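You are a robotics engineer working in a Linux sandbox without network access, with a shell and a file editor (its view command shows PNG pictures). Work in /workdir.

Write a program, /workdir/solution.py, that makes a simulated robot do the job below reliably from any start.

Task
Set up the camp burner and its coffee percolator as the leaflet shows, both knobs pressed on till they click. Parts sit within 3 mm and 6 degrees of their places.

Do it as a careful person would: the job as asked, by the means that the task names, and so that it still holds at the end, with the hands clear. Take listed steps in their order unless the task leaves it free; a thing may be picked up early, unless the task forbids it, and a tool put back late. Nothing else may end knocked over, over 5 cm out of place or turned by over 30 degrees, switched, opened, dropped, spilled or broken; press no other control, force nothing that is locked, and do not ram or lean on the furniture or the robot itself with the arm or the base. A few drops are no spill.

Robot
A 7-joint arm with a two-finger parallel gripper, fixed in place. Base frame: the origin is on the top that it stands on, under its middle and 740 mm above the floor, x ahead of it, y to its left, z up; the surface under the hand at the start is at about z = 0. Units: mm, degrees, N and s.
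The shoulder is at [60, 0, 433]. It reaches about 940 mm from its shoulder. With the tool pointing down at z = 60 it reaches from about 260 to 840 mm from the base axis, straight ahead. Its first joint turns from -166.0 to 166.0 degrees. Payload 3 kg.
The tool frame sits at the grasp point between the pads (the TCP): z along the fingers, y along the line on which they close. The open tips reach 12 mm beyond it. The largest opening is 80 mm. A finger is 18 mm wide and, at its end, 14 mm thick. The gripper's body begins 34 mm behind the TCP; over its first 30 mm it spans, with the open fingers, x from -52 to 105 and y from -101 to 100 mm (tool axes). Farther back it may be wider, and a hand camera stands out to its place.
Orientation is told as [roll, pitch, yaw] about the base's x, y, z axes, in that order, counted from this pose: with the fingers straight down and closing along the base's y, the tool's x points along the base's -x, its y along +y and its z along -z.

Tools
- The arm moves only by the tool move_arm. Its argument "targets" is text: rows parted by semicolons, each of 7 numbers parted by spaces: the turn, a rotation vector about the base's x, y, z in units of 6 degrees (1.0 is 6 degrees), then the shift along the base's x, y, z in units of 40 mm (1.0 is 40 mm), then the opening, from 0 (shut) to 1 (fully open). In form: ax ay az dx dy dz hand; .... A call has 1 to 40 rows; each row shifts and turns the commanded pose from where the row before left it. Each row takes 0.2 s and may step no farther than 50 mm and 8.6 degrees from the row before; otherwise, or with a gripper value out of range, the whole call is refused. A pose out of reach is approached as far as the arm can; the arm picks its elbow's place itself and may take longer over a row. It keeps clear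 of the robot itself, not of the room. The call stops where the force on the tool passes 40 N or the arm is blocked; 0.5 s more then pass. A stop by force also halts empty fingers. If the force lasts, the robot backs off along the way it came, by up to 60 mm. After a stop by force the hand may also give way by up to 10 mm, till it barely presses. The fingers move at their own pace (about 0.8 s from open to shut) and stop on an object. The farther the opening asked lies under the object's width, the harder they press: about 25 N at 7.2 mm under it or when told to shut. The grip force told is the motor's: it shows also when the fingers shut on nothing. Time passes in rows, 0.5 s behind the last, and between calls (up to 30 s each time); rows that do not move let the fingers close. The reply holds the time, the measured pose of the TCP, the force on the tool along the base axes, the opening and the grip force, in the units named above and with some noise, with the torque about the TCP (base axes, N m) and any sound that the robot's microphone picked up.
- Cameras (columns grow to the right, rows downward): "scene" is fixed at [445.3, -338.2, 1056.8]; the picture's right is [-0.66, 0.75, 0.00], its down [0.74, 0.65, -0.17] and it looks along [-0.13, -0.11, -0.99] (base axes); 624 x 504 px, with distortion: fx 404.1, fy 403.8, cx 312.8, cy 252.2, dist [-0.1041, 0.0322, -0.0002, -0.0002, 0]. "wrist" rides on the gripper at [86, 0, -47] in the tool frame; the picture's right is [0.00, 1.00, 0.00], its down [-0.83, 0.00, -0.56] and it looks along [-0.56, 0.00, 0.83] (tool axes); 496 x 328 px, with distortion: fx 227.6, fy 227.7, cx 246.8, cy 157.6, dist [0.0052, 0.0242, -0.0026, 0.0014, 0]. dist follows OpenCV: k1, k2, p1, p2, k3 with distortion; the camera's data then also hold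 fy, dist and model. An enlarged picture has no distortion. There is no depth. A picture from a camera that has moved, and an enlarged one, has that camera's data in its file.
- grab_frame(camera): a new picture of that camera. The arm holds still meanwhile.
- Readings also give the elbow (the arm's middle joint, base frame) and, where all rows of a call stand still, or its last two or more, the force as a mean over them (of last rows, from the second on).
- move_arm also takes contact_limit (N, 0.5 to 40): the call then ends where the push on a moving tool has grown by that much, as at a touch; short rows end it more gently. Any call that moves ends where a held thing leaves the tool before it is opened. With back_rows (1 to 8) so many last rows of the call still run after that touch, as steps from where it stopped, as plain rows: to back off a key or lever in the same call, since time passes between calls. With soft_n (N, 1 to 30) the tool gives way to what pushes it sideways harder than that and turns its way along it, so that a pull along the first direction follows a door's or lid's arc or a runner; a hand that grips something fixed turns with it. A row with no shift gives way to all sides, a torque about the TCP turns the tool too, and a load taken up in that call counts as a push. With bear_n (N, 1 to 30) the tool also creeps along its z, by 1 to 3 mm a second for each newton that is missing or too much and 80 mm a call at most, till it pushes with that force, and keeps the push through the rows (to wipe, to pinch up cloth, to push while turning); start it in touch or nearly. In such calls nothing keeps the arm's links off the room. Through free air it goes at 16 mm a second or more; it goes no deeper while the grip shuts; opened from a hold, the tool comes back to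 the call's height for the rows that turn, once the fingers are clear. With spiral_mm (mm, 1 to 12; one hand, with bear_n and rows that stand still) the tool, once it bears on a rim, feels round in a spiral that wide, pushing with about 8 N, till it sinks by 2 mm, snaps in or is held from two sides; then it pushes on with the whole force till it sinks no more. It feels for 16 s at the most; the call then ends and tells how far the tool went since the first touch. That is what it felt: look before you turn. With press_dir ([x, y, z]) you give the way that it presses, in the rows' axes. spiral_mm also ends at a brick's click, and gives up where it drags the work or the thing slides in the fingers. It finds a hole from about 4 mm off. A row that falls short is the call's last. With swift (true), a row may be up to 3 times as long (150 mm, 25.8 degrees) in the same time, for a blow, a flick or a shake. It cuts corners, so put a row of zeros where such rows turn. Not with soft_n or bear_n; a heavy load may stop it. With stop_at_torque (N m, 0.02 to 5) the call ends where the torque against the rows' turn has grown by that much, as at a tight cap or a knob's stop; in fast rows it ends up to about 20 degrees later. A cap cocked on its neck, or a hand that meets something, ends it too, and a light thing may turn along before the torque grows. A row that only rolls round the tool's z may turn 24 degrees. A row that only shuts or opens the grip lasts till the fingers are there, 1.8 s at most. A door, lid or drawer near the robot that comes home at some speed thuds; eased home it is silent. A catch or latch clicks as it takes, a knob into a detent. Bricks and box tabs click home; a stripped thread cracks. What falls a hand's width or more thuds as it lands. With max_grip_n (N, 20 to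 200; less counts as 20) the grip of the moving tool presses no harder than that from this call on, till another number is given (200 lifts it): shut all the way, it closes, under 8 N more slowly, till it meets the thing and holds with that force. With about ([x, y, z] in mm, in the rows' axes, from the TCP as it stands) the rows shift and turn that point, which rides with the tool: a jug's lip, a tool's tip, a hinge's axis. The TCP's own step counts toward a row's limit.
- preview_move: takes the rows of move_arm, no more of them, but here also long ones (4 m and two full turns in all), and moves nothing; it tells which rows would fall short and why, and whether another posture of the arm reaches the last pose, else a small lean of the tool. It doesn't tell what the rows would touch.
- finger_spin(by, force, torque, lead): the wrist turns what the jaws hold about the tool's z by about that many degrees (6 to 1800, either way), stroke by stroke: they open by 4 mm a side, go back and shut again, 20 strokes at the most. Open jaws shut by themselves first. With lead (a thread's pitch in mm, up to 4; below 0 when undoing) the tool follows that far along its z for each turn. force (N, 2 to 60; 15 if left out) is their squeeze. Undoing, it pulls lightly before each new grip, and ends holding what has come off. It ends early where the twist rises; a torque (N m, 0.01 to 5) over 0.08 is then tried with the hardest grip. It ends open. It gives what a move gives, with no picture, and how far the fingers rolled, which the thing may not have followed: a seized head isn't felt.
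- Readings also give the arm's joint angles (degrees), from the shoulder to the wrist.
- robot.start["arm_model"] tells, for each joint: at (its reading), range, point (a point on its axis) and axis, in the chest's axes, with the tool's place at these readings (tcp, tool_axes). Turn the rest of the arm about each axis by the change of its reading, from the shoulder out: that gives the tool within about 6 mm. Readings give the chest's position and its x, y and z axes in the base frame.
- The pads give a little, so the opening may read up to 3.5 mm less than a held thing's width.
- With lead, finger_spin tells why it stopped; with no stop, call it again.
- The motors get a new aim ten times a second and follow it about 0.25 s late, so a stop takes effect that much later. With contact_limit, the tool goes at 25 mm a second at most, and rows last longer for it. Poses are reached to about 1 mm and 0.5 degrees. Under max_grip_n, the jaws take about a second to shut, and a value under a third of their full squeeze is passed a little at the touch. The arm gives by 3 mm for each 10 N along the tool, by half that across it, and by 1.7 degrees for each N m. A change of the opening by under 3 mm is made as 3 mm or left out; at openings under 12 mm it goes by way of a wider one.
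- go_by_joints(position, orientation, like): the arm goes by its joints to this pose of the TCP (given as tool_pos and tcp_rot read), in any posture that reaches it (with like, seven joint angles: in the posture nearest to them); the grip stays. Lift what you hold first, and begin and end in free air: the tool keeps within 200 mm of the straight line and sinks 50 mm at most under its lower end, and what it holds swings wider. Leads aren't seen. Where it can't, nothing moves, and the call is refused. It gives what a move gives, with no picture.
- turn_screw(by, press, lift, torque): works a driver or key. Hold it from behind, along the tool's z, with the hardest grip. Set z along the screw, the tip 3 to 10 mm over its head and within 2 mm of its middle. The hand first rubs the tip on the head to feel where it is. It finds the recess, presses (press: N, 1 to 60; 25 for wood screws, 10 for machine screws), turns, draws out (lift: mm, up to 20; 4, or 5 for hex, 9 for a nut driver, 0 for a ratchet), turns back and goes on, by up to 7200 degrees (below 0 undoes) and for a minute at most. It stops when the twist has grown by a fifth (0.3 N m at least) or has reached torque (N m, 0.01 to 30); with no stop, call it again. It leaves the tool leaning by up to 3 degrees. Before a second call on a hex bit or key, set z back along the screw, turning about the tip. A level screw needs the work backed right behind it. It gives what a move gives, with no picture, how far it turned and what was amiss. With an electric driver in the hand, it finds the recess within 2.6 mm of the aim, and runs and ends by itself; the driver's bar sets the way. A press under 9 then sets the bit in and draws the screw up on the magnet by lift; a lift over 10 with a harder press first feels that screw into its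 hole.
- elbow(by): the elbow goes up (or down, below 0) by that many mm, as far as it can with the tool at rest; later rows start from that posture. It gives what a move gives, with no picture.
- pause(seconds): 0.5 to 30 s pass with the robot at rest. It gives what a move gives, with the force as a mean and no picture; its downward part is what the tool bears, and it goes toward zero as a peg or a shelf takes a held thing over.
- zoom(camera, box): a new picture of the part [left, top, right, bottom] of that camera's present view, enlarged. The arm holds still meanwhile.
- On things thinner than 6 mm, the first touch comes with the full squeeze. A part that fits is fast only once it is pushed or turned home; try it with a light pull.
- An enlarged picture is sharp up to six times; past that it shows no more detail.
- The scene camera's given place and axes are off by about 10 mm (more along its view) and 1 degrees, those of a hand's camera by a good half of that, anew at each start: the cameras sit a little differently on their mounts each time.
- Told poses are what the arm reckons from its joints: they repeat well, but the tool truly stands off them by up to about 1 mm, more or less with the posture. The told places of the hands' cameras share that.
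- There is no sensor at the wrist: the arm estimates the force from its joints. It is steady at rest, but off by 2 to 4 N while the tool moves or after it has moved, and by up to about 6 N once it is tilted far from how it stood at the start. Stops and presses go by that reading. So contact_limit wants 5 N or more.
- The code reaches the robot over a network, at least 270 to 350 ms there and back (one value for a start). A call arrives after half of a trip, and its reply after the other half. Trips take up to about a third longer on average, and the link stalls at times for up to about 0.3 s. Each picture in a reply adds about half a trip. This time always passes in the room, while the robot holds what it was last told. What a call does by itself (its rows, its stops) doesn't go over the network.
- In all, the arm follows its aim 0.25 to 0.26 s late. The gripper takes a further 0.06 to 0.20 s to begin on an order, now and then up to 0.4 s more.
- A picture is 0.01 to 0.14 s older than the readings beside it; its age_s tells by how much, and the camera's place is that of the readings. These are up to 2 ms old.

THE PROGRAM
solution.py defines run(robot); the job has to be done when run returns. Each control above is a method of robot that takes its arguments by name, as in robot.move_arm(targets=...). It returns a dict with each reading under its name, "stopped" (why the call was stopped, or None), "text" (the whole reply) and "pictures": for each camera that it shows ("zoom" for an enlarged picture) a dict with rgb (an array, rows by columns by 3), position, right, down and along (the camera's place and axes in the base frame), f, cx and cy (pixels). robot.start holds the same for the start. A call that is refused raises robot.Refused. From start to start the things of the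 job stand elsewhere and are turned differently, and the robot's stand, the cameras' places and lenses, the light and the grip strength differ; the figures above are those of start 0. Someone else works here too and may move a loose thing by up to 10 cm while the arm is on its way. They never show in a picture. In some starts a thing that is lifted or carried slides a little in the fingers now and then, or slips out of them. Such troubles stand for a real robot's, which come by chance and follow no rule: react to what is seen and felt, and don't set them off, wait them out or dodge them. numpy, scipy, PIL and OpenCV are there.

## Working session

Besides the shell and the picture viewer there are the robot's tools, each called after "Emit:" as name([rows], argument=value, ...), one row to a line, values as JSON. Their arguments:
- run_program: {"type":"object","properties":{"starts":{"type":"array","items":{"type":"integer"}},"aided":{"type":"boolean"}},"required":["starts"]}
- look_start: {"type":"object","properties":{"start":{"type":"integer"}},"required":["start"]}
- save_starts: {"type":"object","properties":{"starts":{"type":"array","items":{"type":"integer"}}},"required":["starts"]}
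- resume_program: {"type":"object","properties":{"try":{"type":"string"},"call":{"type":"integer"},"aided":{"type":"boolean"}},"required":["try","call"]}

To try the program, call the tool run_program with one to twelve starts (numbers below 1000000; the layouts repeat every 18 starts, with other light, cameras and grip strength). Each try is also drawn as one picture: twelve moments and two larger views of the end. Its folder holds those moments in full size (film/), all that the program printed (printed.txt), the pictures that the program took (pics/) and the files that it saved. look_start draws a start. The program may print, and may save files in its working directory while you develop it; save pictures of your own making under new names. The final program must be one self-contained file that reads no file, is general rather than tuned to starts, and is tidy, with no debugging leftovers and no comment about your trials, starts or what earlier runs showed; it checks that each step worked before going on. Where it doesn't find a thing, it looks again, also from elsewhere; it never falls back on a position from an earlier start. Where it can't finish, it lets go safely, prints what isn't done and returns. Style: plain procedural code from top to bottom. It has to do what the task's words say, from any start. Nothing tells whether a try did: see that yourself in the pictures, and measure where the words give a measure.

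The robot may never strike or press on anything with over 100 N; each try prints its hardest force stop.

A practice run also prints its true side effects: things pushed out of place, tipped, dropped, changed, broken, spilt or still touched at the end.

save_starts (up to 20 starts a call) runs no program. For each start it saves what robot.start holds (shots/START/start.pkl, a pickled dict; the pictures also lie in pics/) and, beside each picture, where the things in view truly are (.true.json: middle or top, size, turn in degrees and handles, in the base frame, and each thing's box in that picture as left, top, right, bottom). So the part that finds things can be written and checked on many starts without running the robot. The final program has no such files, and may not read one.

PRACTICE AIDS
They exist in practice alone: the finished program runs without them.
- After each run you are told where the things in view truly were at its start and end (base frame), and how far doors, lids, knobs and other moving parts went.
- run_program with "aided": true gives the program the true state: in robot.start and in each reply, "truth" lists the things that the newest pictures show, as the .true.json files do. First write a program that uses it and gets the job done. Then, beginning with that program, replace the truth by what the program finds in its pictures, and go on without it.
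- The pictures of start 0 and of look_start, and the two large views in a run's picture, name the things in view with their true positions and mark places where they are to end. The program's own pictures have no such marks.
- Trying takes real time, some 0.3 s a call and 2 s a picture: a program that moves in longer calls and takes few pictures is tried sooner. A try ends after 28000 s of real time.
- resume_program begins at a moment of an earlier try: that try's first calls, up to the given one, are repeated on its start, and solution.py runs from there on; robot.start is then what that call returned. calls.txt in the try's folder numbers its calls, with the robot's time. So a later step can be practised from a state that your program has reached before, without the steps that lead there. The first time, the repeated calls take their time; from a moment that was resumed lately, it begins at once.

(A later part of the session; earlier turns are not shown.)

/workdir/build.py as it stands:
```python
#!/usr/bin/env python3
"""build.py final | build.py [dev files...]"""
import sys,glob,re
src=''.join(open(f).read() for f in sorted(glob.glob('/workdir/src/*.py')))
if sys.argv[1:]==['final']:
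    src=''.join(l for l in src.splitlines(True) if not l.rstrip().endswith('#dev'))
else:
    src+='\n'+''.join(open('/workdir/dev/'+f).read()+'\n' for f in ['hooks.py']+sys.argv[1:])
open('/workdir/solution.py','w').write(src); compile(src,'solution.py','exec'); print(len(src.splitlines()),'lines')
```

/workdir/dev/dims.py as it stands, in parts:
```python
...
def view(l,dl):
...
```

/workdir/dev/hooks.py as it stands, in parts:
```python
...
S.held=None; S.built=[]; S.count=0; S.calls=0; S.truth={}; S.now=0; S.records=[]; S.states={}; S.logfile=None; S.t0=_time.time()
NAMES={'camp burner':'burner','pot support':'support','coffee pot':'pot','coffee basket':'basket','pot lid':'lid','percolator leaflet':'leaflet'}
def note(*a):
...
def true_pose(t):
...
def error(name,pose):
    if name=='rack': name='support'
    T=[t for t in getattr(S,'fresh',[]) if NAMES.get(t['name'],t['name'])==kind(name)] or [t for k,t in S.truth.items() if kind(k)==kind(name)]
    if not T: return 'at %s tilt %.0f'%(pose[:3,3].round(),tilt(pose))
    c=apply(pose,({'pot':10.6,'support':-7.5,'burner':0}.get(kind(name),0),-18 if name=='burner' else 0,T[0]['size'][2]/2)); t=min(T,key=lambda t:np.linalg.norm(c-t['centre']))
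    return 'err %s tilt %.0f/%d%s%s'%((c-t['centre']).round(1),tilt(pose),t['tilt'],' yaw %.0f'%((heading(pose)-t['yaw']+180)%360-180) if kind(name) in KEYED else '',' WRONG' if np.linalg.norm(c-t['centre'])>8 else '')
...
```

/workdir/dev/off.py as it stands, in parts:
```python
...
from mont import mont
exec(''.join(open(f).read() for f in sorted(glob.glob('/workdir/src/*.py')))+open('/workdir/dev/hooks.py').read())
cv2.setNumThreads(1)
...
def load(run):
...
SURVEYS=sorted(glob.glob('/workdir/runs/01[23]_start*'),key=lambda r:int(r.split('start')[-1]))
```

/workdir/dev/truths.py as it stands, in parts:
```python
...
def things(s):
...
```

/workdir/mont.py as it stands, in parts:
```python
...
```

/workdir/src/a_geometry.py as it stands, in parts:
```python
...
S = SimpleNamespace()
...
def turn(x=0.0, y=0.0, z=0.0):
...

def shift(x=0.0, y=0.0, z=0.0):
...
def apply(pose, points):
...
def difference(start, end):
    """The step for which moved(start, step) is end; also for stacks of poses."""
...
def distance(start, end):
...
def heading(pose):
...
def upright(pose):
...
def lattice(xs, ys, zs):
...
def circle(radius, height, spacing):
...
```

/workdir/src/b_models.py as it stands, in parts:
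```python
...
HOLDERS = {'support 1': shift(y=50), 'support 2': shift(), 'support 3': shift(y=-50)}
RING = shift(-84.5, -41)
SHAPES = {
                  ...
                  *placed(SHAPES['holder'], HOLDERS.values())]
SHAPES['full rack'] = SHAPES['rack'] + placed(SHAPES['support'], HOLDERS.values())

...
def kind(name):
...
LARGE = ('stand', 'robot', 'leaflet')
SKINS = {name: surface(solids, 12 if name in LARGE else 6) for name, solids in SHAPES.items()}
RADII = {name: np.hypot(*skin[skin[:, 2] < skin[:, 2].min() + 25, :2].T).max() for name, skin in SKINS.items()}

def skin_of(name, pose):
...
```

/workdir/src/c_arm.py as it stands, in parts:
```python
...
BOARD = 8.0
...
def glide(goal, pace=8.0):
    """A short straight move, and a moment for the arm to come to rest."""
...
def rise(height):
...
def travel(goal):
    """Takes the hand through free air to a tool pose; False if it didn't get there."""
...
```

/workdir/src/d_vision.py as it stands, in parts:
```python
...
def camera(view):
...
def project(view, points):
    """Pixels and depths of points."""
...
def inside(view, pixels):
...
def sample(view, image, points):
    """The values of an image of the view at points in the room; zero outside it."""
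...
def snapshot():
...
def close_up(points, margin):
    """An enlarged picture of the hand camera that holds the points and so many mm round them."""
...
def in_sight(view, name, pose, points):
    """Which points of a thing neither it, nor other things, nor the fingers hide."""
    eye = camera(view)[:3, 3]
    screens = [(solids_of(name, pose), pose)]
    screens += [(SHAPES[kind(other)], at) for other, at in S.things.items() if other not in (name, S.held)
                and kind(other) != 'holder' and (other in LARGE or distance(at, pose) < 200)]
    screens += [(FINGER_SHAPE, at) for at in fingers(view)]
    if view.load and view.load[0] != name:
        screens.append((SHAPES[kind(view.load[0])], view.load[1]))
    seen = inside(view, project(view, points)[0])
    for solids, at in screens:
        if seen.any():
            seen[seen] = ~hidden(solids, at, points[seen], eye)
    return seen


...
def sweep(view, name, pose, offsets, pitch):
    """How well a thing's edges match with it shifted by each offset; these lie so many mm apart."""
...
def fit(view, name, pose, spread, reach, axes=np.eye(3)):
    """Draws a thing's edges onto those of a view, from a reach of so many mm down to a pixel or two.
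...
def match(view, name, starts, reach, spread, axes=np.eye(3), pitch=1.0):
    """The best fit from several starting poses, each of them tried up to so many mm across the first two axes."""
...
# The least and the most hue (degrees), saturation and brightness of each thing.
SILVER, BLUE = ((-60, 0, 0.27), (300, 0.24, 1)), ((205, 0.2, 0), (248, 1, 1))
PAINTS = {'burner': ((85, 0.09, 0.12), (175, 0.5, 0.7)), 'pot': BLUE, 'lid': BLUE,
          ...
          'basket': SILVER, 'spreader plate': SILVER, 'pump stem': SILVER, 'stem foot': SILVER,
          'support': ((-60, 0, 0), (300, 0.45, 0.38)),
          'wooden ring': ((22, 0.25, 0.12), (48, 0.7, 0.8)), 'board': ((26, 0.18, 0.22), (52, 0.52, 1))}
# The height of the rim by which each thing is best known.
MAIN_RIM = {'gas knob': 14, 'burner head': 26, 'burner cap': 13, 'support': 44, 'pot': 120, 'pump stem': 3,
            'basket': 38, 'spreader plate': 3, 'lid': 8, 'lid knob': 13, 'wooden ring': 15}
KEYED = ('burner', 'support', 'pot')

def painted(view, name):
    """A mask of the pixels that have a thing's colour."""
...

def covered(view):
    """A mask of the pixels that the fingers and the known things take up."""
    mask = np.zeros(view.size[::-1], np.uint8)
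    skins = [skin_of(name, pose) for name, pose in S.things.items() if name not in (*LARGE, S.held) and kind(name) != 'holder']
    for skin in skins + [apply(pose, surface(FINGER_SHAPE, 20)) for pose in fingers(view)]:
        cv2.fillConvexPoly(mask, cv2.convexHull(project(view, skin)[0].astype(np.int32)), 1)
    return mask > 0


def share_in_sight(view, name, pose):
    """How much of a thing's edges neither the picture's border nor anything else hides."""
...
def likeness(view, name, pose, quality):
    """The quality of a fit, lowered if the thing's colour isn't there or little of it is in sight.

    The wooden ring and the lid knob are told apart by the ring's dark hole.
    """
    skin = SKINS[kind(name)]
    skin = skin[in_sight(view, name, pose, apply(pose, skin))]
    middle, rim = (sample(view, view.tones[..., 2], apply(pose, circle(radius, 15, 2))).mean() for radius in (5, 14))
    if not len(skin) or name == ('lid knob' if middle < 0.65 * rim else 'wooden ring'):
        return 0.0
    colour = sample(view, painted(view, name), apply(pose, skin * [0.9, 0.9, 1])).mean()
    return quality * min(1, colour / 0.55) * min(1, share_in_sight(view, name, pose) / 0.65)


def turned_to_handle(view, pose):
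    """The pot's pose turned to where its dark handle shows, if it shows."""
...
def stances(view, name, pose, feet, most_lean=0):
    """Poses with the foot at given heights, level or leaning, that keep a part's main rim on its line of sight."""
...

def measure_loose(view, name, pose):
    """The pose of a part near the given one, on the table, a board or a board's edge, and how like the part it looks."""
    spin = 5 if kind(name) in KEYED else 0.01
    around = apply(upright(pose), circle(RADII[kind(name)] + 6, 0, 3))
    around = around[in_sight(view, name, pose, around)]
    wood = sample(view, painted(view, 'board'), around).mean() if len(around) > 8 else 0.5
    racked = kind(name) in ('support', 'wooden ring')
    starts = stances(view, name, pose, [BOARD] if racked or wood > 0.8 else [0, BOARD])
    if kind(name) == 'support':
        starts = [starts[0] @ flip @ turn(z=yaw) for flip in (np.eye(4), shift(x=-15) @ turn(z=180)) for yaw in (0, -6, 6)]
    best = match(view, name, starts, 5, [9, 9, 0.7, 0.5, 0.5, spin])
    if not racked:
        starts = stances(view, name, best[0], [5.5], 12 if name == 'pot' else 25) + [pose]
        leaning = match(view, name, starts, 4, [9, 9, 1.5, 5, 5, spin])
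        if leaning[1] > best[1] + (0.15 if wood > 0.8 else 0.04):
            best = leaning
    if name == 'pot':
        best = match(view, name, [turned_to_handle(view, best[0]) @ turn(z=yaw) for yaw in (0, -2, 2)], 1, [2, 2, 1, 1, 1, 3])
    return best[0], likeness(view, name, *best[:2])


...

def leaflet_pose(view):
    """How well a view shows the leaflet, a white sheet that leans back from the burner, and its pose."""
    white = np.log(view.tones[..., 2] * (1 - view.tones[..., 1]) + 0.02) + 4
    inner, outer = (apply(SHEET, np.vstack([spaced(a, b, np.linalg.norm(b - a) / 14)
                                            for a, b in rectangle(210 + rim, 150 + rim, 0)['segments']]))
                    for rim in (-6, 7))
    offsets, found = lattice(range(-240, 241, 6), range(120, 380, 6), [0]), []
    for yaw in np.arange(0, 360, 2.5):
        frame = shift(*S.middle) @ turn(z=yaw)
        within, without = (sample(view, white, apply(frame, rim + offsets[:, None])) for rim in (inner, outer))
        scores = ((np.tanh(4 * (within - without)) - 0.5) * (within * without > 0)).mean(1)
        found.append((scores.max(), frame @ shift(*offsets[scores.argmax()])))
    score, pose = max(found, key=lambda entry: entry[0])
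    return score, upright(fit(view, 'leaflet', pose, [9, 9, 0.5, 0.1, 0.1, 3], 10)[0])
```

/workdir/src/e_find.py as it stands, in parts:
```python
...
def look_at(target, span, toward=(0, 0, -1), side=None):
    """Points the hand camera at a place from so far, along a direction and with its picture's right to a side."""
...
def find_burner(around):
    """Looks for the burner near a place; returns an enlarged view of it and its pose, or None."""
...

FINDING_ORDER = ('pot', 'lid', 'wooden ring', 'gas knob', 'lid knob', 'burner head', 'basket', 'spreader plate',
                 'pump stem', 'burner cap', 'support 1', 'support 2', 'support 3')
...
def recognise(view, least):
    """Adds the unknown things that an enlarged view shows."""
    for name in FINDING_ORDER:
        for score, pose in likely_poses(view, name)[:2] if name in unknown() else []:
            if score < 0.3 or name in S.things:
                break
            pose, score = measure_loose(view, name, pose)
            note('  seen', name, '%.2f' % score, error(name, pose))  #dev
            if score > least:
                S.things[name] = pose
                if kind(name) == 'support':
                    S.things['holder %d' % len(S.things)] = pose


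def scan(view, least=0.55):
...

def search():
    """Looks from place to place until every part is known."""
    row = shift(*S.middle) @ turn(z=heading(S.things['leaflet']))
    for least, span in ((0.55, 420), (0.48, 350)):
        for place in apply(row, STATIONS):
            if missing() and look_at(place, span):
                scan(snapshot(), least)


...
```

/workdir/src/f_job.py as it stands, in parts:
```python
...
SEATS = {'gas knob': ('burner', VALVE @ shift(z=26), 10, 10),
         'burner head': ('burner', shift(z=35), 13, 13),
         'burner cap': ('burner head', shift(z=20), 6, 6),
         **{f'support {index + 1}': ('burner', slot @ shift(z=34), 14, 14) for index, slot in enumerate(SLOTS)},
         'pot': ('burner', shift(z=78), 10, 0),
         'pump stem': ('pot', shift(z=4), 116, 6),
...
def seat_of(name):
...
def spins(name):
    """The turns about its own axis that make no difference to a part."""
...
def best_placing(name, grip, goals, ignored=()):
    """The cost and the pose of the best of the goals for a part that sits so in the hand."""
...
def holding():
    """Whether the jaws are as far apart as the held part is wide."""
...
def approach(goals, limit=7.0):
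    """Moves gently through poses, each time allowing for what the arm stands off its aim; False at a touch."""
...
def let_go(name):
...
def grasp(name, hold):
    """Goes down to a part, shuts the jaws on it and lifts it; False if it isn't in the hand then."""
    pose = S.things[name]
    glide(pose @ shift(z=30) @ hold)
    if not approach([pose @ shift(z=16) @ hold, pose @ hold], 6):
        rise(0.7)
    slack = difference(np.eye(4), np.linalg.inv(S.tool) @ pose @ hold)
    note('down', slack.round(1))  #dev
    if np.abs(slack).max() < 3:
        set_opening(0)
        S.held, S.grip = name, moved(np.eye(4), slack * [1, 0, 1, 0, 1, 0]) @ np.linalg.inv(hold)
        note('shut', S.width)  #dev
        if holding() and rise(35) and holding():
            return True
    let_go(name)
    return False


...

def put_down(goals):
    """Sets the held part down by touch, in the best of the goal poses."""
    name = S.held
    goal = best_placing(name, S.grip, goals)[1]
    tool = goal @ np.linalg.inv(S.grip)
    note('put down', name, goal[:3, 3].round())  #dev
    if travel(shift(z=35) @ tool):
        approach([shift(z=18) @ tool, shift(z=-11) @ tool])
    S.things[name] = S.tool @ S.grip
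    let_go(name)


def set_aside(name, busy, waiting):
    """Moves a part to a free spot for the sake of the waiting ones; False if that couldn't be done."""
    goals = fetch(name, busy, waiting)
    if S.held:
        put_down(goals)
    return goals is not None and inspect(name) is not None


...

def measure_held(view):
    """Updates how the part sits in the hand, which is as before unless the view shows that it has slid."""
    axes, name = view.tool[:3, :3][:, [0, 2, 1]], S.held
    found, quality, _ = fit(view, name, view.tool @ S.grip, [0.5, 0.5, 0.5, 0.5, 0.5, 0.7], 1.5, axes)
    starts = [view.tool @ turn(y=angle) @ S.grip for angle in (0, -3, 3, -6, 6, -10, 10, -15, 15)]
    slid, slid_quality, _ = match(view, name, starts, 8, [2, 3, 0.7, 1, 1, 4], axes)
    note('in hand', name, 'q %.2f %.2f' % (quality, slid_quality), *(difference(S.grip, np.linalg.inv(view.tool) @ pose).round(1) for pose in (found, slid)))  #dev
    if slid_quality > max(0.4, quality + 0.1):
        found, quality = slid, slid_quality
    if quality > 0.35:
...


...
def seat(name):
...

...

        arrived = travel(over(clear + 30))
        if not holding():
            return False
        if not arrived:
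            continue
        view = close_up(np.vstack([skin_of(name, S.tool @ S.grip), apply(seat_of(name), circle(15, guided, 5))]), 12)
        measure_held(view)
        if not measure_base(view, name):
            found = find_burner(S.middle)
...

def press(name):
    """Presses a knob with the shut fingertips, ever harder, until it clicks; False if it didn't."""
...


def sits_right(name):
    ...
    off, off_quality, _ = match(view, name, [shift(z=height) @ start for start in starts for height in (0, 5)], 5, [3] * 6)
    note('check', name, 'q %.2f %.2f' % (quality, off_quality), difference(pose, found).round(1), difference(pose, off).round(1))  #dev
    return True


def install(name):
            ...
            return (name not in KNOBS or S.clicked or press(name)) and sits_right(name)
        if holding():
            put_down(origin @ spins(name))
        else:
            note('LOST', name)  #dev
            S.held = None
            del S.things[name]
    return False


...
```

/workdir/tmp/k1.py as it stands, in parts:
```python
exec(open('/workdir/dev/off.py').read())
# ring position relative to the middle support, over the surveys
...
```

```bash
cd /workdir && cat > tmp/ed.py <<'E'
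def sub(f,a,b):
    f='/workdir/src/'+{'a':'a_geometry','b':'b_models','c':'c_arm','d':'d_vision','e':'e_find','f':'f_job'}[f]+'.py'
    s=open(f).read(); assert s.count(a)>=1,(f,a); assert s.count(a)==1,('many',f,a); open(f,'w').write(s.replace(a,b))
E
python3 - <<'E'
exec(open('/workdir/tmp/ed.py').read())
sub('b',"RING = shift(-84.5, -41)","RING = shift(-85, -40)")
sub('b',"""RADII = {""","""SKINS['full rack'] = SKINS['full rack'][SKINS['full rack'][:, 2] > 17]
RADII = {""")
sub('d',"and kind(other) != 'holder' and (other in LARGE","and other != 'rack' and (other in LARGE")
sub('d',"""          'support': ((-60, 0, 0), (300, 0.45, 0.38)),
          'wooden ring': ((22, 0.25, 0.12), (48, 0.7, 0.8)), 'board': ((26, 0.18, 0.22), (52, 0.52, 1))}""",
"""          'support': DARK, 'full rack': DARK, 'board': ((26, 0.18, 0.22), (52, 0.52, 1))}""")
sub('d',"SILVER, BLUE = ((-60, 0, 0.27), (300, 0.24, 1)), ((205, 0.2, 0), (248, 1, 1))","SILVER, BLUE, DARK = ((-60, 0, 0.27), (300, 0.24, 1)), ((205, 0.2, 0), (248, 1, 1)), ((-60, 0, 0), (300, 0.45, 0.38))")
sub('d',"'lid knob': 13, 'wooden ring': 15}","'lid knob': 13}")
sub('d',"KEYED = ('burner', 'support', 'pot')","KEYED = ('burner', 'support', 'pot', 'full rack')")
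sub('d','''def covered(view):
    """A mask of the pixels that the fingers and the known things take up."""
    mask = np.zeros(view.size[::-1], np.uint8)
    skins = [skin_of(name, pose) for name, pose in S.things.items() if name not in (*LARGE, S.held) and kind(name) != 'holder']
''','''def covered(view, without=()):
    """A mask of the pixels that the fingers and the known things take up."""
    mask = np.zeros(view.size[::-1], np.uint8)
    skins = [skin_of(name, pose) for name, pose in S.things.items() if name not in (*LARGE, 'rack', S.held, *without)]
''')
sub('d',"    The wooden ring and the lid knob are told apart by the ring's dark hole.","    The rack's wooden ring is told from the lid knob by its dark hole.")
sub('d',"    if not len(skin) or name == ('lid knob' if middle < 0.65 * rim else 'wooden ring'):","    if not len(skin) or name == 'lid knob' and middle < 0.65 * rim:")
sub('d',"""    colour = sample(view, painted(view, name), apply(pose, skin * [0.9, 0.9, 1])).mean()""",
"""    colour = sample(view, painted(view, name), apply(pose, skin * (1 if name == 'full rack' else [0.9, 0.9, 1]))).mean()""")
s=open('/workdir/src/d_vision.py').read()
a=s.index('def measure_loose'); b=s.index('def leaflet_pose')
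s=s[:a]+'''def match_rack(view, support, pitch):
    """The best fit of the full rack to a view in which one of its supports seems to stand so, either way round."""
    starts = [shift(*support[:2, 3], BOARD) @ turn(z=heading(support) + yaw) @ flip @ np.linalg.inv(holder)
              for yaw in (0, -3, 3, -6, 6) for holder in HOLDERS.values()
              for flip in (np.eye(4), turn(z=180), shift(x=-15) @ turn(z=180))]
    return match(view, 'full rack', starts, 6, [9, 9, 0.7, 0.3, 0.3, 4], pitch=pitch)


def measure_loose(view, name, pose):
    """The pose of a part near the given one, on the table, a board or a board's edge, and how like the part it looks."""
    spin = 5 if kind(name) in KEYED else 0.01
    if name == 'full rack':
        best = match_rack(view, pose, 1.5)
    elif kind(name) == 'support':
        best = match(view, name, [pose], 3, [3, 3, 0.5, 0.5, 0.5, 1])
    else:
        around = apply(upright(pose), circle(RADII[name] + 6, 0, 3))
        around = around[in_sight(view, name, pose, around)]
        wood = sample(view, painted(view, 'board'), around).mean() if len(around) > 8 else 0.5
        starts = stances(view, name, pose, [BOARD] if wood > 0.8 else [0, BOARD])
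        best = match(view, name, starts, 5, [9, 9, 0.7, 0.5, 0.5, spin])
        starts = stances(view, name, best[0], [5.5], 12 if name == 'pot' else 25) + [pose]
        leaning = match(view, name, starts, 4, [9, 9, 1.5, 5, 5, spin])
        if leaning[1] > best[1] + (0.15 if wood > 0.8 else 0.04):
            best = leaning
    if name == 'pot':
        best = match(view, name, [turned_to_handle(view, best[0]) @ turn(z=yaw) for yaw in (0, -2, 2)], 1, [2, 2, 1, 1, 1, 3])
    return best[0], likeness(view, name, *best[:2])


def likely_poses(view, name):
    """Where a view may show a thing that isn't known yet, as likeness and pose, the likeliest first."""
    cue = {'pump stem': 'stem foot', 'full rack': 'support'}.get(name, name)
    mask, wood = painted(view, cue) & ~covered(view, S.built if name == 'burner' else ()), painted(view, 'board')
    skin = SKINS[cue][::len(SKINS[cue]) // 30] * [0.8, 0.8, 1]
    steps, tiles, found = np.arange(-30, 30, 2.5), np.arange(-480, 481, 60), []
    for tile in lattice(tiles, tiles, [0 if name == 'burner' else 6]):
        place, offsets = shift(*tile + S.middle), lattice(steps, steps, [0])
        if np.linalg.norm(tile) > 520 or not inside(view, project(view, place[:3, 3])[0]):
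            continue
        if cue == 'support':
            offsets = offsets[sample(view, wood, apply(place, circle(28, 0, 8)) + offsets[:, None]).mean(1) > 0.45]
        for yaw in range(0, 360, 15 if cue == 'support' else 360):
            pose = place @ turn(z=yaw)
            shares = sample(view, mask, apply(pose, skin) + offsets[:, None]).mean(1)
            fitting = np.flatnonzero(shares > 0.35)
            if len(fitting):
                scores = sweep(view, cue, pose, offsets[fitting], 2.5) * np.minimum(shares[fitting], 0.7)
                found.append((scores.max(), shift(*offsets[fitting[scores.argmax()]]) @ pose))
    results, tried = [], []
    for _, pose in sorted(found, key=lambda entry: -entry[0]):
        if len(tried) < 5 and all(distance(pose, other) > 20 for other in tried):
            starts = [pose @ turn(z=yaw) for yaw in range(0, 360, 8 if cue in KEYED else 360)]
            pose, quality, _ = match(view, cue, starts, 7.5, [9, 9, 6, 0.5, 0.5, 5], pitch=1.5)
            tried.append(pose)
            if cue == 'support':
                pose, quality, _ = match_rack(view, pose, 2.0)
            results.append((likeness(view, name if cue == 'support' else cue, pose, quality), upright(pose)))
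    return sorted(results, key=lambda entry: -entry[0])


'''+s[b:]
open('/workdir/src/d_vision.py','w').write(s)
E
cat > tmp/k2.py <<'E'
exec(open('/workdir/dev/off.py').read())
import time
for run in (SURVEYS+sorted(glob.glob('/workdir/runs/017*')))[int(sys.argv[1])::2]:
    V=load(run); 
    T0={}
    for v in V:
        for t in v.rec['truth'] or []:
            if t['name']=='pot support' and t['centre'][2]==35 and len(T0)<3 and all(np.linalg.norm(np.subtract(t['centre'],k))>20 for k in T0): T0[tuple(t['centre'])]=t
    sup=sorted(T0.values(),key=lambda t:(turn(z=-t['yaw'])[:3,:3]@t['centre'])[1])
    P=true_pose(sup[1]); S.things={k:v for k,v in S.things.items() if k in LARGE}; S.middle=true_pose(S.truth['burner'])[:3,3]*[1,1,0]
    out=[]; t0=time.time(); n=0
    for v in V[:30]:
        if v.on_hand and v.wide and camera(v)[2,3]>300:
            R=likely_poses(v,'full rack'); n+=1
            vis=share_in_sight(v,'full rack',P)
            good=[s for s,p in R if distance(p,P)<8 and abs((heading(p)-heading(P)+180)%360-180)<5]; 
            near=[s for s,p in R if distance(p,P)<120 and s not in good]
            bad=[s for s,p in R if distance(p,P)>=120]
            out.append('[%.1f %.2f %.2f %.2f]'%(vis,max(good,default=0),max(near,default=0),max(bad,default=0)))
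    print(run[-10:],' '.join(out).replace('0.','.'),'%.1fs'%((time.time()-t0)/n),flush=True)
E
(python3 tmp/k2.py 0 > tmp/o0.txt 2>&1 &  python3 tmp/k2.py 1 > tmp/o1.txt 2>&1; wait); cat tmp/o0.txt tmp/o1.txt
```

```text
012_start1 [1.0 .65 .00 .15] [.0 .00 .00 .39] [1.0 .68 .00 .30] [1.0 .67 .00 .29] 4.1s
13_start20 [.8 .70 .00 .41] [.0 .00 .00 .33] [1.0 .75 .17 .12] [.8 .76 .00 .39] 3.9s
13_start22 [1.0 .76 .00 .36] [1.0 .59 .00 .41] [.9 .71 .52 .28] [.0 .00 .00 .28] 4.5s
13_start24 [1.0 .57 .00 .38] [.1 .00 .00 .38] [1.0 .59 .00 .21] [.8 .00 .00 .35] 4.7s
13_start28 [1.0 .64 .00 .13] [1.0 .66 .48 .26] [1.0 .73 .00 .24] [.0 .00 .00 .30] 4.4s
13_start33 [.9 .52 .03 .10] [1.0 .64 .00 .13] [1.0 .75 .00 .12] [.0 .00 .00 .27] 3.6s
13_start35 [.7 .53 .00 .14] [.0 .00 .00 .32] [1.0 .58 .49 .22] [1.0 .62 .00 .28] 4.1s
13_start18 [1.0 .67 .42 .13] [1.0 .63 .28 .00] [1.0 .66 .47 .18] [.0 .00 .00 .29] 4.4s
13_start21 [1.0 .58 .37 .12] [1.0 .60 .00 .36] [1.0 .62 .00 .04] [.0 .00 .00 .32] 4.0s
13_start23 [1.0 .42 .00 .08] [1.0 .66 .00 .18] [1.0 .52 .00 .20] [.0 .00 .00 .21] 4.0s
13_start25 [.3 .00 .13 .17] [1.0 .58 .00 .15] [1.0 .61 .25 .03] [.0 .00 .00 .39] 3.8s
13_start31 [1.0 .68 .57 .31] [.0 .00 .00 .28] [1.0 .74 .00 .37] [.7 .77 .00 .43] 4.9s
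13_start34 [1.0 .69 .12 .33] [1.0 .70 .00 .41] [1.0 .74 .00 .29] [.0 .00 .00 .30] 4.3s
17_start36 [1.0 .69 .52 .24] [1.0 .65 .42 .26] [1.0 .60 .00 .30] [.6 .60 .48 .23] [1.0 .00 .33 .38] [1.0 .71 .29 .18] [1.0 .71 .06 .07] 4.4s
17_start38 [1.0 .65 .00 .34] [1.0 .35 .00 .24] [.3 .00 .00 .43] [1.0 .00 .00 .54] [.8 .00 .00 .30] [1.0 .00 .14 .24] [1.0 .00 .00 .26] [1.0 .00 .09 .24] 5.7s
```

```bash
cd /workdir && grep -h "sunk\|in hand\|check\|pressed" runs/014_start12/log.txt | cut -c1-170 | head -50; python3 - <<'E'
exec(open('/workdir/tmp/ed.py').read())
s=open('/workdir/src/e_find.py').read()
a=s.index("FINDING_ORDER = "); b=s.index('def search():')
s=s[:a]+'''FINDING_ORDER = ('pot', 'lid', 'full rack', 'gas knob', 'lid knob', 'burner head', 'basket', 'spreader plate',
                 'pump stem', 'burner cap')
# Places to look from, along the row of things and toward the leaflet.
STATIONS = [(230, 0, 0), (-230, 0, 0), (0, 0, 0), (310, -70, 0), (-310, -70, 0), (160, -110, 0), (-160, -110, 0),
            (290, 70, 0), (-290, 70, 0)]


def missing():
    return [name for name in FINDING_ORDER if name.replace('full ', '') not in S.things]


def remember(name, pose):
    if name == 'full rack':
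        S.things.update({support: pose @ holder for support, holder in HOLDERS.items() if support not in S.built})
    S.things[name.replace('full ', '')] = pose


def recognise(view, name, pose, least):
    """Adds a thing to the known ones if an enlarged view shows it near a pose."""
    pose, score = measure_loose(view, name, pose)
    note('  seen', name, '%.2f' % score, error(name, pose))  #dev
    if score > least:
        remember(name, pose)


def scan(view, least=0.55, hopeful=0.33):
    """Looks more closely at the places of a wide view where a missing thing may be."""
    for name in missing():
        for score, pose in likely_poses(view, name)[:3]:
            if score > hopeful and name in missing():
                note(' zoom for', name, '%.2f' % score)  #dev
                near = close_up(skin_of(name, pose), 75 if name == 'full rack' else 30)
                for _, pose in [(score, pose)] if name == 'full rack' else likely_poses(near, name)[:1]:
                    recognise(near, name, pose, least)


'''+s[b:]
open('/workdir/src/e_find.py','w').write(s)
sub('e',"""    for least, span in ((0.55, 420), (0.48, 350)):
        for place in apply(row, STATIONS):
            if missing() and look_at(place, span):
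                scan(snapshot(), least)""","""    for least, hopeful, span in ((0.57, 0.42, 420), (0.5, 0.3, 350)):
        for place in apply(row, STATIONS):
            if missing() and look_at(place, span):
                scan(snapshot(), least, hopeful)""")
sub('e',"""    if score > least:
        S.things[name] = pose
    else:
        del S.things[name]
    return score > least
""","""    if score > least * (0.6 if name in HOLDERS else 1):
        S.things[name] = pose
        return True
    del S.things[name]
    if name in HOLDERS:
        S.things.pop('rack', None)
    return False
""")
s=open('/workdir/src/f_job.py').read()
a=s.index("def put_down("); b=s.index('def set_aside(')
s=s[:a]+'''def put_down(goals):
    """Sets the held part down by touch, in the best of the goal poses; False if the arm can't get there."""
    name = S.held
    cost, goal = best_placing(name, S.grip, goals)
    tool = goal @ np.linalg.inv(S.grip)
    note('put down', name, goal[:3, 3].round(), cost)  #dev
    if not np.isfinite(cost) or not travel(shift(z=35) @ tool):
        return False
    approach([shift(z=18) @ tool, shift(z=-11) @ tool])
    S.things[name] = S.tool @ S.grip
    let_go(name)
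    return True


'''+s[b:]
a=s.index("def measure_held("); b=s.index('def press(')
s=s[:a]+'''def measure_held():
    """Updates how the part sits in the hand, which is as before unless a picture shows that it has slid."""
    name = S.held
    view = close_up(skin_of(name, S.tool @ S.grip), 12)
    axes = view.tool[:3, :3][:, [0, 2, 1]]
    found, quality, _ = fit(view, name, view.tool @ S.grip, [0.5, 0.5, 0.5, 0.5, 0.5, 0.7], 1.5, axes)
    starts = [view.tool @ turn(y=angle) @ S.grip for angle in (0, -3, 3, -6, 6, -10, 10, -15, 15)]
    slid, slid_quality, _ = match(view, name, starts, 8, [2, 3, 0.7, 1, 1, 4], axes)
    note('in hand', name, 'q %.2f %.2f' % (quality, slid_quality), *(difference(S.grip, np.linalg.inv(view.tool) @ pose).round(1) for pose in (found, slid)), error(name, view.tool @ S.grip))  #dev
    if slid_quality > max(0.55, quality + 0.12):
        found, quality = slid, slid_quality
    if quality > 0.35:
        S.grip = np.linalg.inv(view.tool) @ found


def carry_along(name, pose):
    """Gives a thing of the assembly a new pose, and moves the others with it."""
    change = pose @ np.linalg.inv(S.things[name])
    for other in S.built:
        S.things[other] = change @ S.things[other]


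def measure_base(name):
    """Corrects the assembly's pose by the thing that takes a part, or by one below; False if none shows."""
    while name in SEATS:
        name = SEATS[name][0]
        view = close_up(skin_of(name, S.things[name]), 8)
        pose, quality, _ = match(view, name, [S.things[name]], 3, [1.5, 1.5, 0.5, 0.2, 0.2, 1])
        note('target', name, 'q %.2f' % quality, difference(S.things[name], pose).round(1))  #dev
        if quality > 0.45:
            carry_along(name, pose)
            return True
    return False


def seat(name):
    """Brings the held part home on its seat and lets go; False if it didn't go home."""
    _, _, clear, guided = SEATS[name]
    for nudge in [np.zeros(3), np.zeros(3), *circle(1.2, 0, 9)[::2]]:
        spin = np.linalg.inv(seat_of(name)) @ best_placing(name, S.grip, seat_of(name) @ spins(name))[1]

        def over(height):
            return shift(*nudge) @ seat_of(name) @ spin @ shift(z=height) @ np.linalg.inv(S.grip)

        if not travel(over(clear + 30)) or not holding():
            return False
        measure_held()
        if not measure_base(name):
            found = find_burner(S.middle)
            if found is None:
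                return False
            carry_along('burner', found[1])
            continue
        glide(over(clear + 22))
        S.clicked = False
        if approach([over(guided + 12), over(guided + 3)]):
            note('entry', difference(over(guided + 3), S.tool).round(1))  #dev
            approach([over(-2.5)])
        left = difference(over(0), S.tool)
        note('sunk', left.round(1), S.force, S.width, S.clicked)  #dev
        if not holding():
            return False
        if left[2] < max(2, guided - 6.5):
            S.things[name] = seat_of(name) @ spin
            S.built.append(name)
            let_go(name)
            return True
        glide(over(clear + 30), 5)
    return False


'''+s[b:]
s=s.replace("difference(pose, off).round(1))  #dev","difference(pose, off).round(1), error(name, pose))  #dev")
s=s.replace("""        if holding():
            put_down(origin @ spins(name))
        else:
            note('LOST', name)  #dev
            S.held = None
            del S.things[name]
""","""        if not holding():
            note('LOST', name)  #dev
            S.held = None
            del S.things[name]
        elif not put_down(origin @ spins(name)):
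            break
""")
s=s.replace("""        note('shut', S.width)  #dev
        if holding() and rise(35) and holding():
            return True
""","""        note('shut', S.width)  #dev
        if holding() and rise(35) and holding():
            note('lifted', S.width)  #dev
            return True
        note('GRASP FAILED', S.width)  #dev
""")
open('/workdir/src/f_job.py','w').write(s)
s=open('/workdir/dev/hooks.py').read()
s=s.replace("if name=='rack': name='support'","if name=='full rack': name='support'")
open('/workdir/dev/hooks.py','w').write(s)
E
grep -n "unknown()\|wooden ring\|'holder'" src/*.py; ./build.py
```

```text
  63.4   69 p11 in hand gas knob q 0.93 [-0.4  0.1  0.2  0.   0.  -0. ]
  69.9   79 p11 sunk [ 0.4 -0.4  1.2  0.1 -0.1  0.3] [-1.2  2.   1.6] 26.9
  73.2   86 p11 pressed [-0.9  0.1 -2.9  0.  -0.   0.2] [-2.5  3.2  2.4] 26.9 False
  77.7   92 p12 check gas knob q 0.90 [-0.1  0.7  0.3  0.3 -0.1  0. ]
 101.2  120 p14 in hand burner head q 0.79 [-0.6  1.2  0.2  0.2 -0.2  0. ]
 108.0  128 p14 sunk [-0.2 -0.5  2.5 -0.4  0.1 -0.3] [0.5 0.2 1.7] 46.9
 112.6  134 p15 check burner head q 0.85 [-0.1 -0.3  2.9  0.2 -0.  -0. ]
 135.3  159 p17 in hand burner cap q 0.80 [-0.2  0.8  0.7  0.2  0.9 -0. ]
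 141.3  168 p17 sunk [ 0.4 -0.9  2.6  0.1  0.3  0. ] [-0.4  2.  -0.1] 49.3
 145.8  173 p18 check burner cap q 0.72 [ 0.4 -0.8  3.3  0.3  0.1  0. ]
 167.4  203 p20 in hand support 1 q 0.68 [-2.9  0.3  1.4  0.   0.2 -0. ]
 172.4  216 p20 sunk [ 1.2  1.3 -1.3  0.2 -0.1  0.1] [0.8 3.1 5.7] 4.1
 177.3  223 p21 check support 1 q 0.74 [-1.4 -0.4  0.4 -0.4  0.3 -0.3]
 198.7  260 p23 in hand support 2 q 0.67 [ 0.7  0.6 -1.6  0.1  2.6  0.7]
 205.3  275 p23 sunk [ 0.  -0.1  2.2  0.1  0.1  0.2] [-1.2  0.3  1.9] 4.1
 209.8  282 p24 check support 2 q 0.79 [ 0.3 -0.1  0.4  0.1 -0.2  0.9]
 231.9  317 p26 in hand support 3 q 0.72 [-2.6  0.5  1.3  0.  -1.2 -0.4]
 237.0  331 p26 sunk [ 0.2 -1.7 -0.8 -0.4 -0.1  0. ] [-0.5 -1.   5. ] 4.1
 241.9  341 p27 check support 3 q 0.77 [-0.1  1.   0.4  0.4  0.4 -0. ]
 264.6  374 p29 in hand pot q 0.62 [-0.4 -0.7 -0.1  0.1 -0.1 -0.4]
 271.0  384 p29 sunk [ 1.1 -1.  -0.3 -0.2  0.  -0.1] [0.2 0.2 3.2] 3.4
 276.2  391 p30 check pot q 0.58 [ 1.  -1.1 -0.3  0.2  0.1 -0.5]
 298.4  418 p32 in hand pump stem q 0.81 [-0.4  0.2 -0.5  0.  -0.4  0. ]
 313.0  441 p32 sunk [ 0.1  0.1  0.7  0.2 -0.   0.1] [-0.6 -0.9  3.3] 6.1
 317.5  446 p33 check pump stem q 0.81 [ 0.3  0.2 -0.2 -0.3 -0.2  0. ]
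 348.2  488 p35 in hand basket q 0.94 [-0.2 -0.   0.4  0.2  0.4  0. ]
 357.2  507 p35 sunk [-0.2 -0.5 -3.2  0.1  0.1 -0.3] [-0.1  0.   1.1] 12.2
 362.0  513 p36 check basket q 0.58 [-1.8 -2.6 -3.1 -2.   1.5  0. ]
 393.4  555 p38 in hand spreader plate q 0.83 [ 0.3  0.1  0.5  0.2 -0.1  0. ]
 399.9  569 p38 sunk [ 0.9 -0.1 -3.6  0.2 -0.1 -0. ] [-1.7  1.5  0.8] 15.0
 404.5  575 p39 check spreader plate q 0.42 [-1.1  1.2 -1.5  1.3  0.1 -0. ]
 425.9  603 p41 in hand lid q 0.83 [-0.1  0.1  0.2  0.1 -0.   0. ]
 432.7  614 p41 sunk [-0.1 -0.3 -0.5 -0.1 -0.2  0.1] [-2.3  0.8  2.7] 24.8
 437.3  620 p42 check lid q 0.84 [-0.1 -0.2 -0.3  0.1  0.1  0. ]
 462.2  651 p44 in hand lid knob q 0.57 [ 0.2  0.8  0.2 -0.6  5.8 -0.3]
 469.0  662 p44 sunk [-0.  -0.6  1.9  0.   0.1 -0.1] [-1.7  0.5  2.4] 35.4
 472.6  681 p44 pressed [ 0.1 -1.  -2.6 -0.2 -0.5  0. ] [-2.4  0.5  4. ] 35.4 False
 476.9  695 p45 check lid knob q 0.66 [ 1.2  0.6  2.2  1.9  1.1 -0. ]
src/b_models.py:92:    'holder': [block(-13.2, 13.2, 7.2, 0, 15), rectangle(13.2, 7.2, 15)],
src/b_models.py:100:                  *placed(SHAPES['holder'], HOLDERS.values())]
src/b_models.py:196:    return SHAPES[kind(name)] + (SHAPES['holder'] if kind(name) == 'support' and pose[2, 3] < 12 else [])
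src/d_vision.py:237:    The rack's wooden ring is told from the lid knob by its dark hole.
1522 lines
```

Emit:
run_program(starts=[40,41,42,43], aided=true)

```text
start 40: the program ran to its end; ended at 695 s after 332 calls; force stops 1, the hardest at 40 N; side effects: none; picture: runs/019_start40/film.png
truly, at the start (base frame, mm): camp burner middle [455.0, -215.0, 24.0], turned 131.0 degrees; burner head middle [681.0, -468.0, 21.0], turned 89.0 degrees; burner cap middle [725.0, -388.0, 16.0], turned 148.0 degrees; pot support middle [671.0, -277.0, 35.0], turned 130.0 degrees; pot support middle [633.0, -309.0, 35.0], turned 130.0 degrees; pot support middle [595.0, -341.0, 35.0], turned 130.0 degrees; coffee pot middle [278.0, -137.0, 68.0], turned 165.0 degrees; pump stem middle [462.0, -426.0, 64.0], turned 49.0 degrees; coffee basket middle [227.0, 6.0, 27.0], turned 135.0 degrees; spreader plate middle [260.0, 138.0, 10.0], turned -155.0 degrees; pot lid middle [391.0, -45.0, 19.0], turned 135.0 degrees; gas knob middle [737.0, -307.0, 16.0], turned 30.0 degrees; lid knob middle [582.0, -515.0, 21.0], turned -9.0 degrees; coffee pot board middle [296.0, -55.0, 4.0], turned 135.0 degrees
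truly, at the end (base frame, mm): camp burner middle [455.0, -214.0, 24.0], turned 132.0 degrees; pot support middle [433.0, -184.0, 61.0], turned 101.0 degrees; pot support middle [483.0, -240.0, 61.0], turned -19.0 degrees; pot support middle [409.0, -255.0, 61.0], turned -139.0 degrees; coffee pot middle [437.0, -219.0, 138.0], turned 131.0 degrees; pot lid middle [444.0, -228.0, 203.0], turned 116.0 degrees; gas knob middle [509.0, -167.0, 34.0], turned 42.0 degrees; lid knob middle [444.0, -228.0, 215.0], turned -42.0 degrees; percolator leaflet middle [184.0, -394.0, 133.0], turned 122.0 degrees; coffee pot board middle [296.0, -55.0, 4.0], turned 135.0 degrees; burner board middle [632.0, -385.0, 12.0], turned 130.0 degrees

start 41: the program ran to its end; ended at 660 s after 301 calls; force stops 0; side effects: none; picture: runs/019_start41/film.png
truly, at the start (base frame, mm): camp burner middle [214.0, -485.0, 24.0], turned 84.0 degrees; burner head middle [353.0, -752.0, 21.0], turned 133.0 degrees; burner cap middle [76.0, -818.0, 13.0], turned 15.0 degrees; pot support middle [320.0, -650.0, 35.0], turned 90.0 degrees; pot support middle [270.0, -650.0, 35.0], turned 90.0 degrees; pot support middle [220.0, -650.0, 35.0], turned 90.0 degrees; coffee pot middle [136.0, -338.0, 68.0], turned -179.0 degrees; pump stem middle [200.0, -737.0, 68.0], turned 58.0 degrees; coffee basket middle [281.0, -84.0, 23.0], turned -65.0 degrees; spreader plate middle [370.0, -195.0, 11.0], turned 7.0 degrees; pot lid middle [338.0, -316.0, 19.0], turned 173.0 degrees; gas knob middle [282.0, -600.0, 16.0], turned 98.0 degrees; lid knob middle [164.0, -661.0, 21.0], turned 32.0 degrees; percolator leaflet middle [-96.0, -596.0, 133.0], turned 99.0 degrees
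truly, at the end (base frame, mm): camp burner middle [214.0, -485.0, 24.0], turned 84.0 degrees; pot support middle [221.0, -448.0, 61.0], turned 54.0 degrees; pot support middle [153.0, -479.0, 61.0], turned 174.0 degrees; coffee pot middle [197.0, -473.0, 138.0], turned 84.0 degrees; pump stem middle [195.0, -484.0, 142.0], turned 113.0 degrees; coffee basket middle [281.0, -84.0, 23.0], turned -65.0 degrees; spreader plate middle [370.0, -195.0, 11.0], turned 7.0 degrees; pot lid middle [338.0, -316.0, 19.0], turned 173.0 degrees; gas knob middle [285.0, -493.0, 34.0], turned 3.0 degrees; lid knob middle [164.0, -661.0, 21.0], turned 32.0 degrees; coffee pot board middle [220.0, -248.0, 4.0], turned 90.0 degrees
Not done: basket, spreader plate, lid, lid knob

start 42: the program ran to its end; ended at 713 s after 371 calls; force stops 0; side effects: none; picture: runs/019_start42/film.png
truly, at the start (base frame, mm): camp burner middle [454.0, -203.0, 24.0], turned 0.0 degrees; burner head middle [223.0, -310.0, 23.0], turned 0.0 degrees; burner cap middle [156.0, -205.0, 16.0], turned -4.0 degrees; pot support middle [300.0, -320.0, 35.0], turned 0.0 degrees; pot support middle [300.0, -270.0, 35.0], turned 0.0 degrees; pot support middle [300.0, -220.0, 35.0], turned 0.0 degrees; coffee pot middle [666.0, -134.0, 68.0], turned 28.0 degrees; pump stem middle [220.0, -59.0, 64.0], turned -84.0 degrees; coffee basket middle [801.0, -204.0, 27.0], turned -2.0 degrees; spreader plate middle [824.0, -335.0, 14.0], turned -78.0 degrees; pot lid middle [602.0, -303.0, 19.0], turned -88.0 degrees; gas knob middle [369.0, -352.0, 12.0], turned 105.0 degrees; lid knob middle [342.0, -169.0, 21.0], turned -106.0 degrees; burner board middle [243.0, -220.0, 12.0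], turned 0.0 degrees; yellow cloth middle [13.0, -274.0, 19.0], its own corners [[4.0, -279.0, 1.0], [99.0, -268.0, 6.0], [94.0, -253.0, 23.0], [-61.0, -348.0, 1.0]], 29% lying open
truly, at the end (base frame, mm): camp burner middle [454.0, -203.0, 24.0], turned 0.0 degrees; burner cap middle [455.0, -185.0, 63.0], turned -5.0 degrees; pot support middle [491.0, -207.0, 61.0], turned -30.0 degrees; pot support middle [432.0, -196.0, 70.0], turned -147.0 degrees; pot support middle [454.0, -141.0, 61.0], turned 90.0 degrees; coffee pot middle [662.0, -132.0, 68.0], turned 30.0 degrees; pump stem middle [220.0, -59.0, 64.0], turned -84.0 degrees; coffee basket middle [801.0, -204.0, 27.0], turned -2.0 degrees; spreader plate middle [824.0, -335.0, 14.0], turned -78.0 degrees; pot lid middle [602.0, -303.0, 19.0], turned -88.0 degrees; gas knob middle [453.0, -275.0, 34.0], turned 2.0 degrees; lid knob middle [342.0, -169.0, 21.0], turned -106.0 degrees; coffee pot board middle [709.0, -206.0, 4.0], turned -2.0 degrees; percolator leaflet middle [381.0, 90.0, 133.0], turned 5.0 degrees
Not done: pot, pump stem, basket, spreader plate, lid, lid knob

start 43: the program ran to its end; ended at 663 s after 311 calls; force stops 0; side effects: none; picture: runs/019_start43/film.png
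truly, at the start (base frame, mm): camp burner middle [483.0, -184.0, 24.0], turned 133.0 degrees; burner head middle [701.0, -440.0, 21.0], turned 61.0 degrees; burner cap middle [671.0, -169.0, 13.0], turned 121.0 degrees; pot support middle [688.0, -243.0, 35.0], turned 135.0 degrees; pot support middle [652.0, -278.0, 35.0], turned 135.0 degrees; pot support middle [616.0, -313.0, 35.0], turned 135.0 degrees; pump stem middle [550.0, -314.0, 68.0], turned 136.0 degrees; coffee basket middle [262.0, 42.0, 27.0], turned 135.0 degrees; spreader plate middle [344.0, 165.0, 13.0], turned 57.0 degrees; pot lid middle [426.0, -9.0, 19.0], turned 135.0 degrees; gas knob middle [618.0, -437.0, 16.0], turned -37.0 degrees; lid knob middle [834.0, -325.0, 18.0], turned -112.0 degrees; coffee pot board middle [331.0, -20.0, 4.0], turned 135.0 degrees
truly, at the end (base frame, mm): camp burner middle [483.0, -184.0, 24.0], turned 133.0 degrees; pot support middle [460.0, -153.0, 61.0], turned 104.0 degrees; pot support middle [512.0, -209.0, 61.0], turned -17.0 degrees; pot support middle [438.0, -226.0, 61.0], turned -136.0 degrees; coffee pot middle [464.0, -188.0, 138.0], turned 135.0 degrees; pot lid middle [471.0, -197.0, 203.0], turned 94.0 degrees; gas knob middle [535.0, -134.0, 34.0], turned 36.0 degrees; lid knob middle [471.0, -197.0, 215.0], turned 48.0 degrees; percolator leaflet middle [293.0, -439.0, 133.0], turned 153.0 degrees; coffee pot board middle [331.0, -20.0, 4.0], turned 135.0 degrees; burner board middle [657.0, -354.0, 12.0], turned 135.0 degrees
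```

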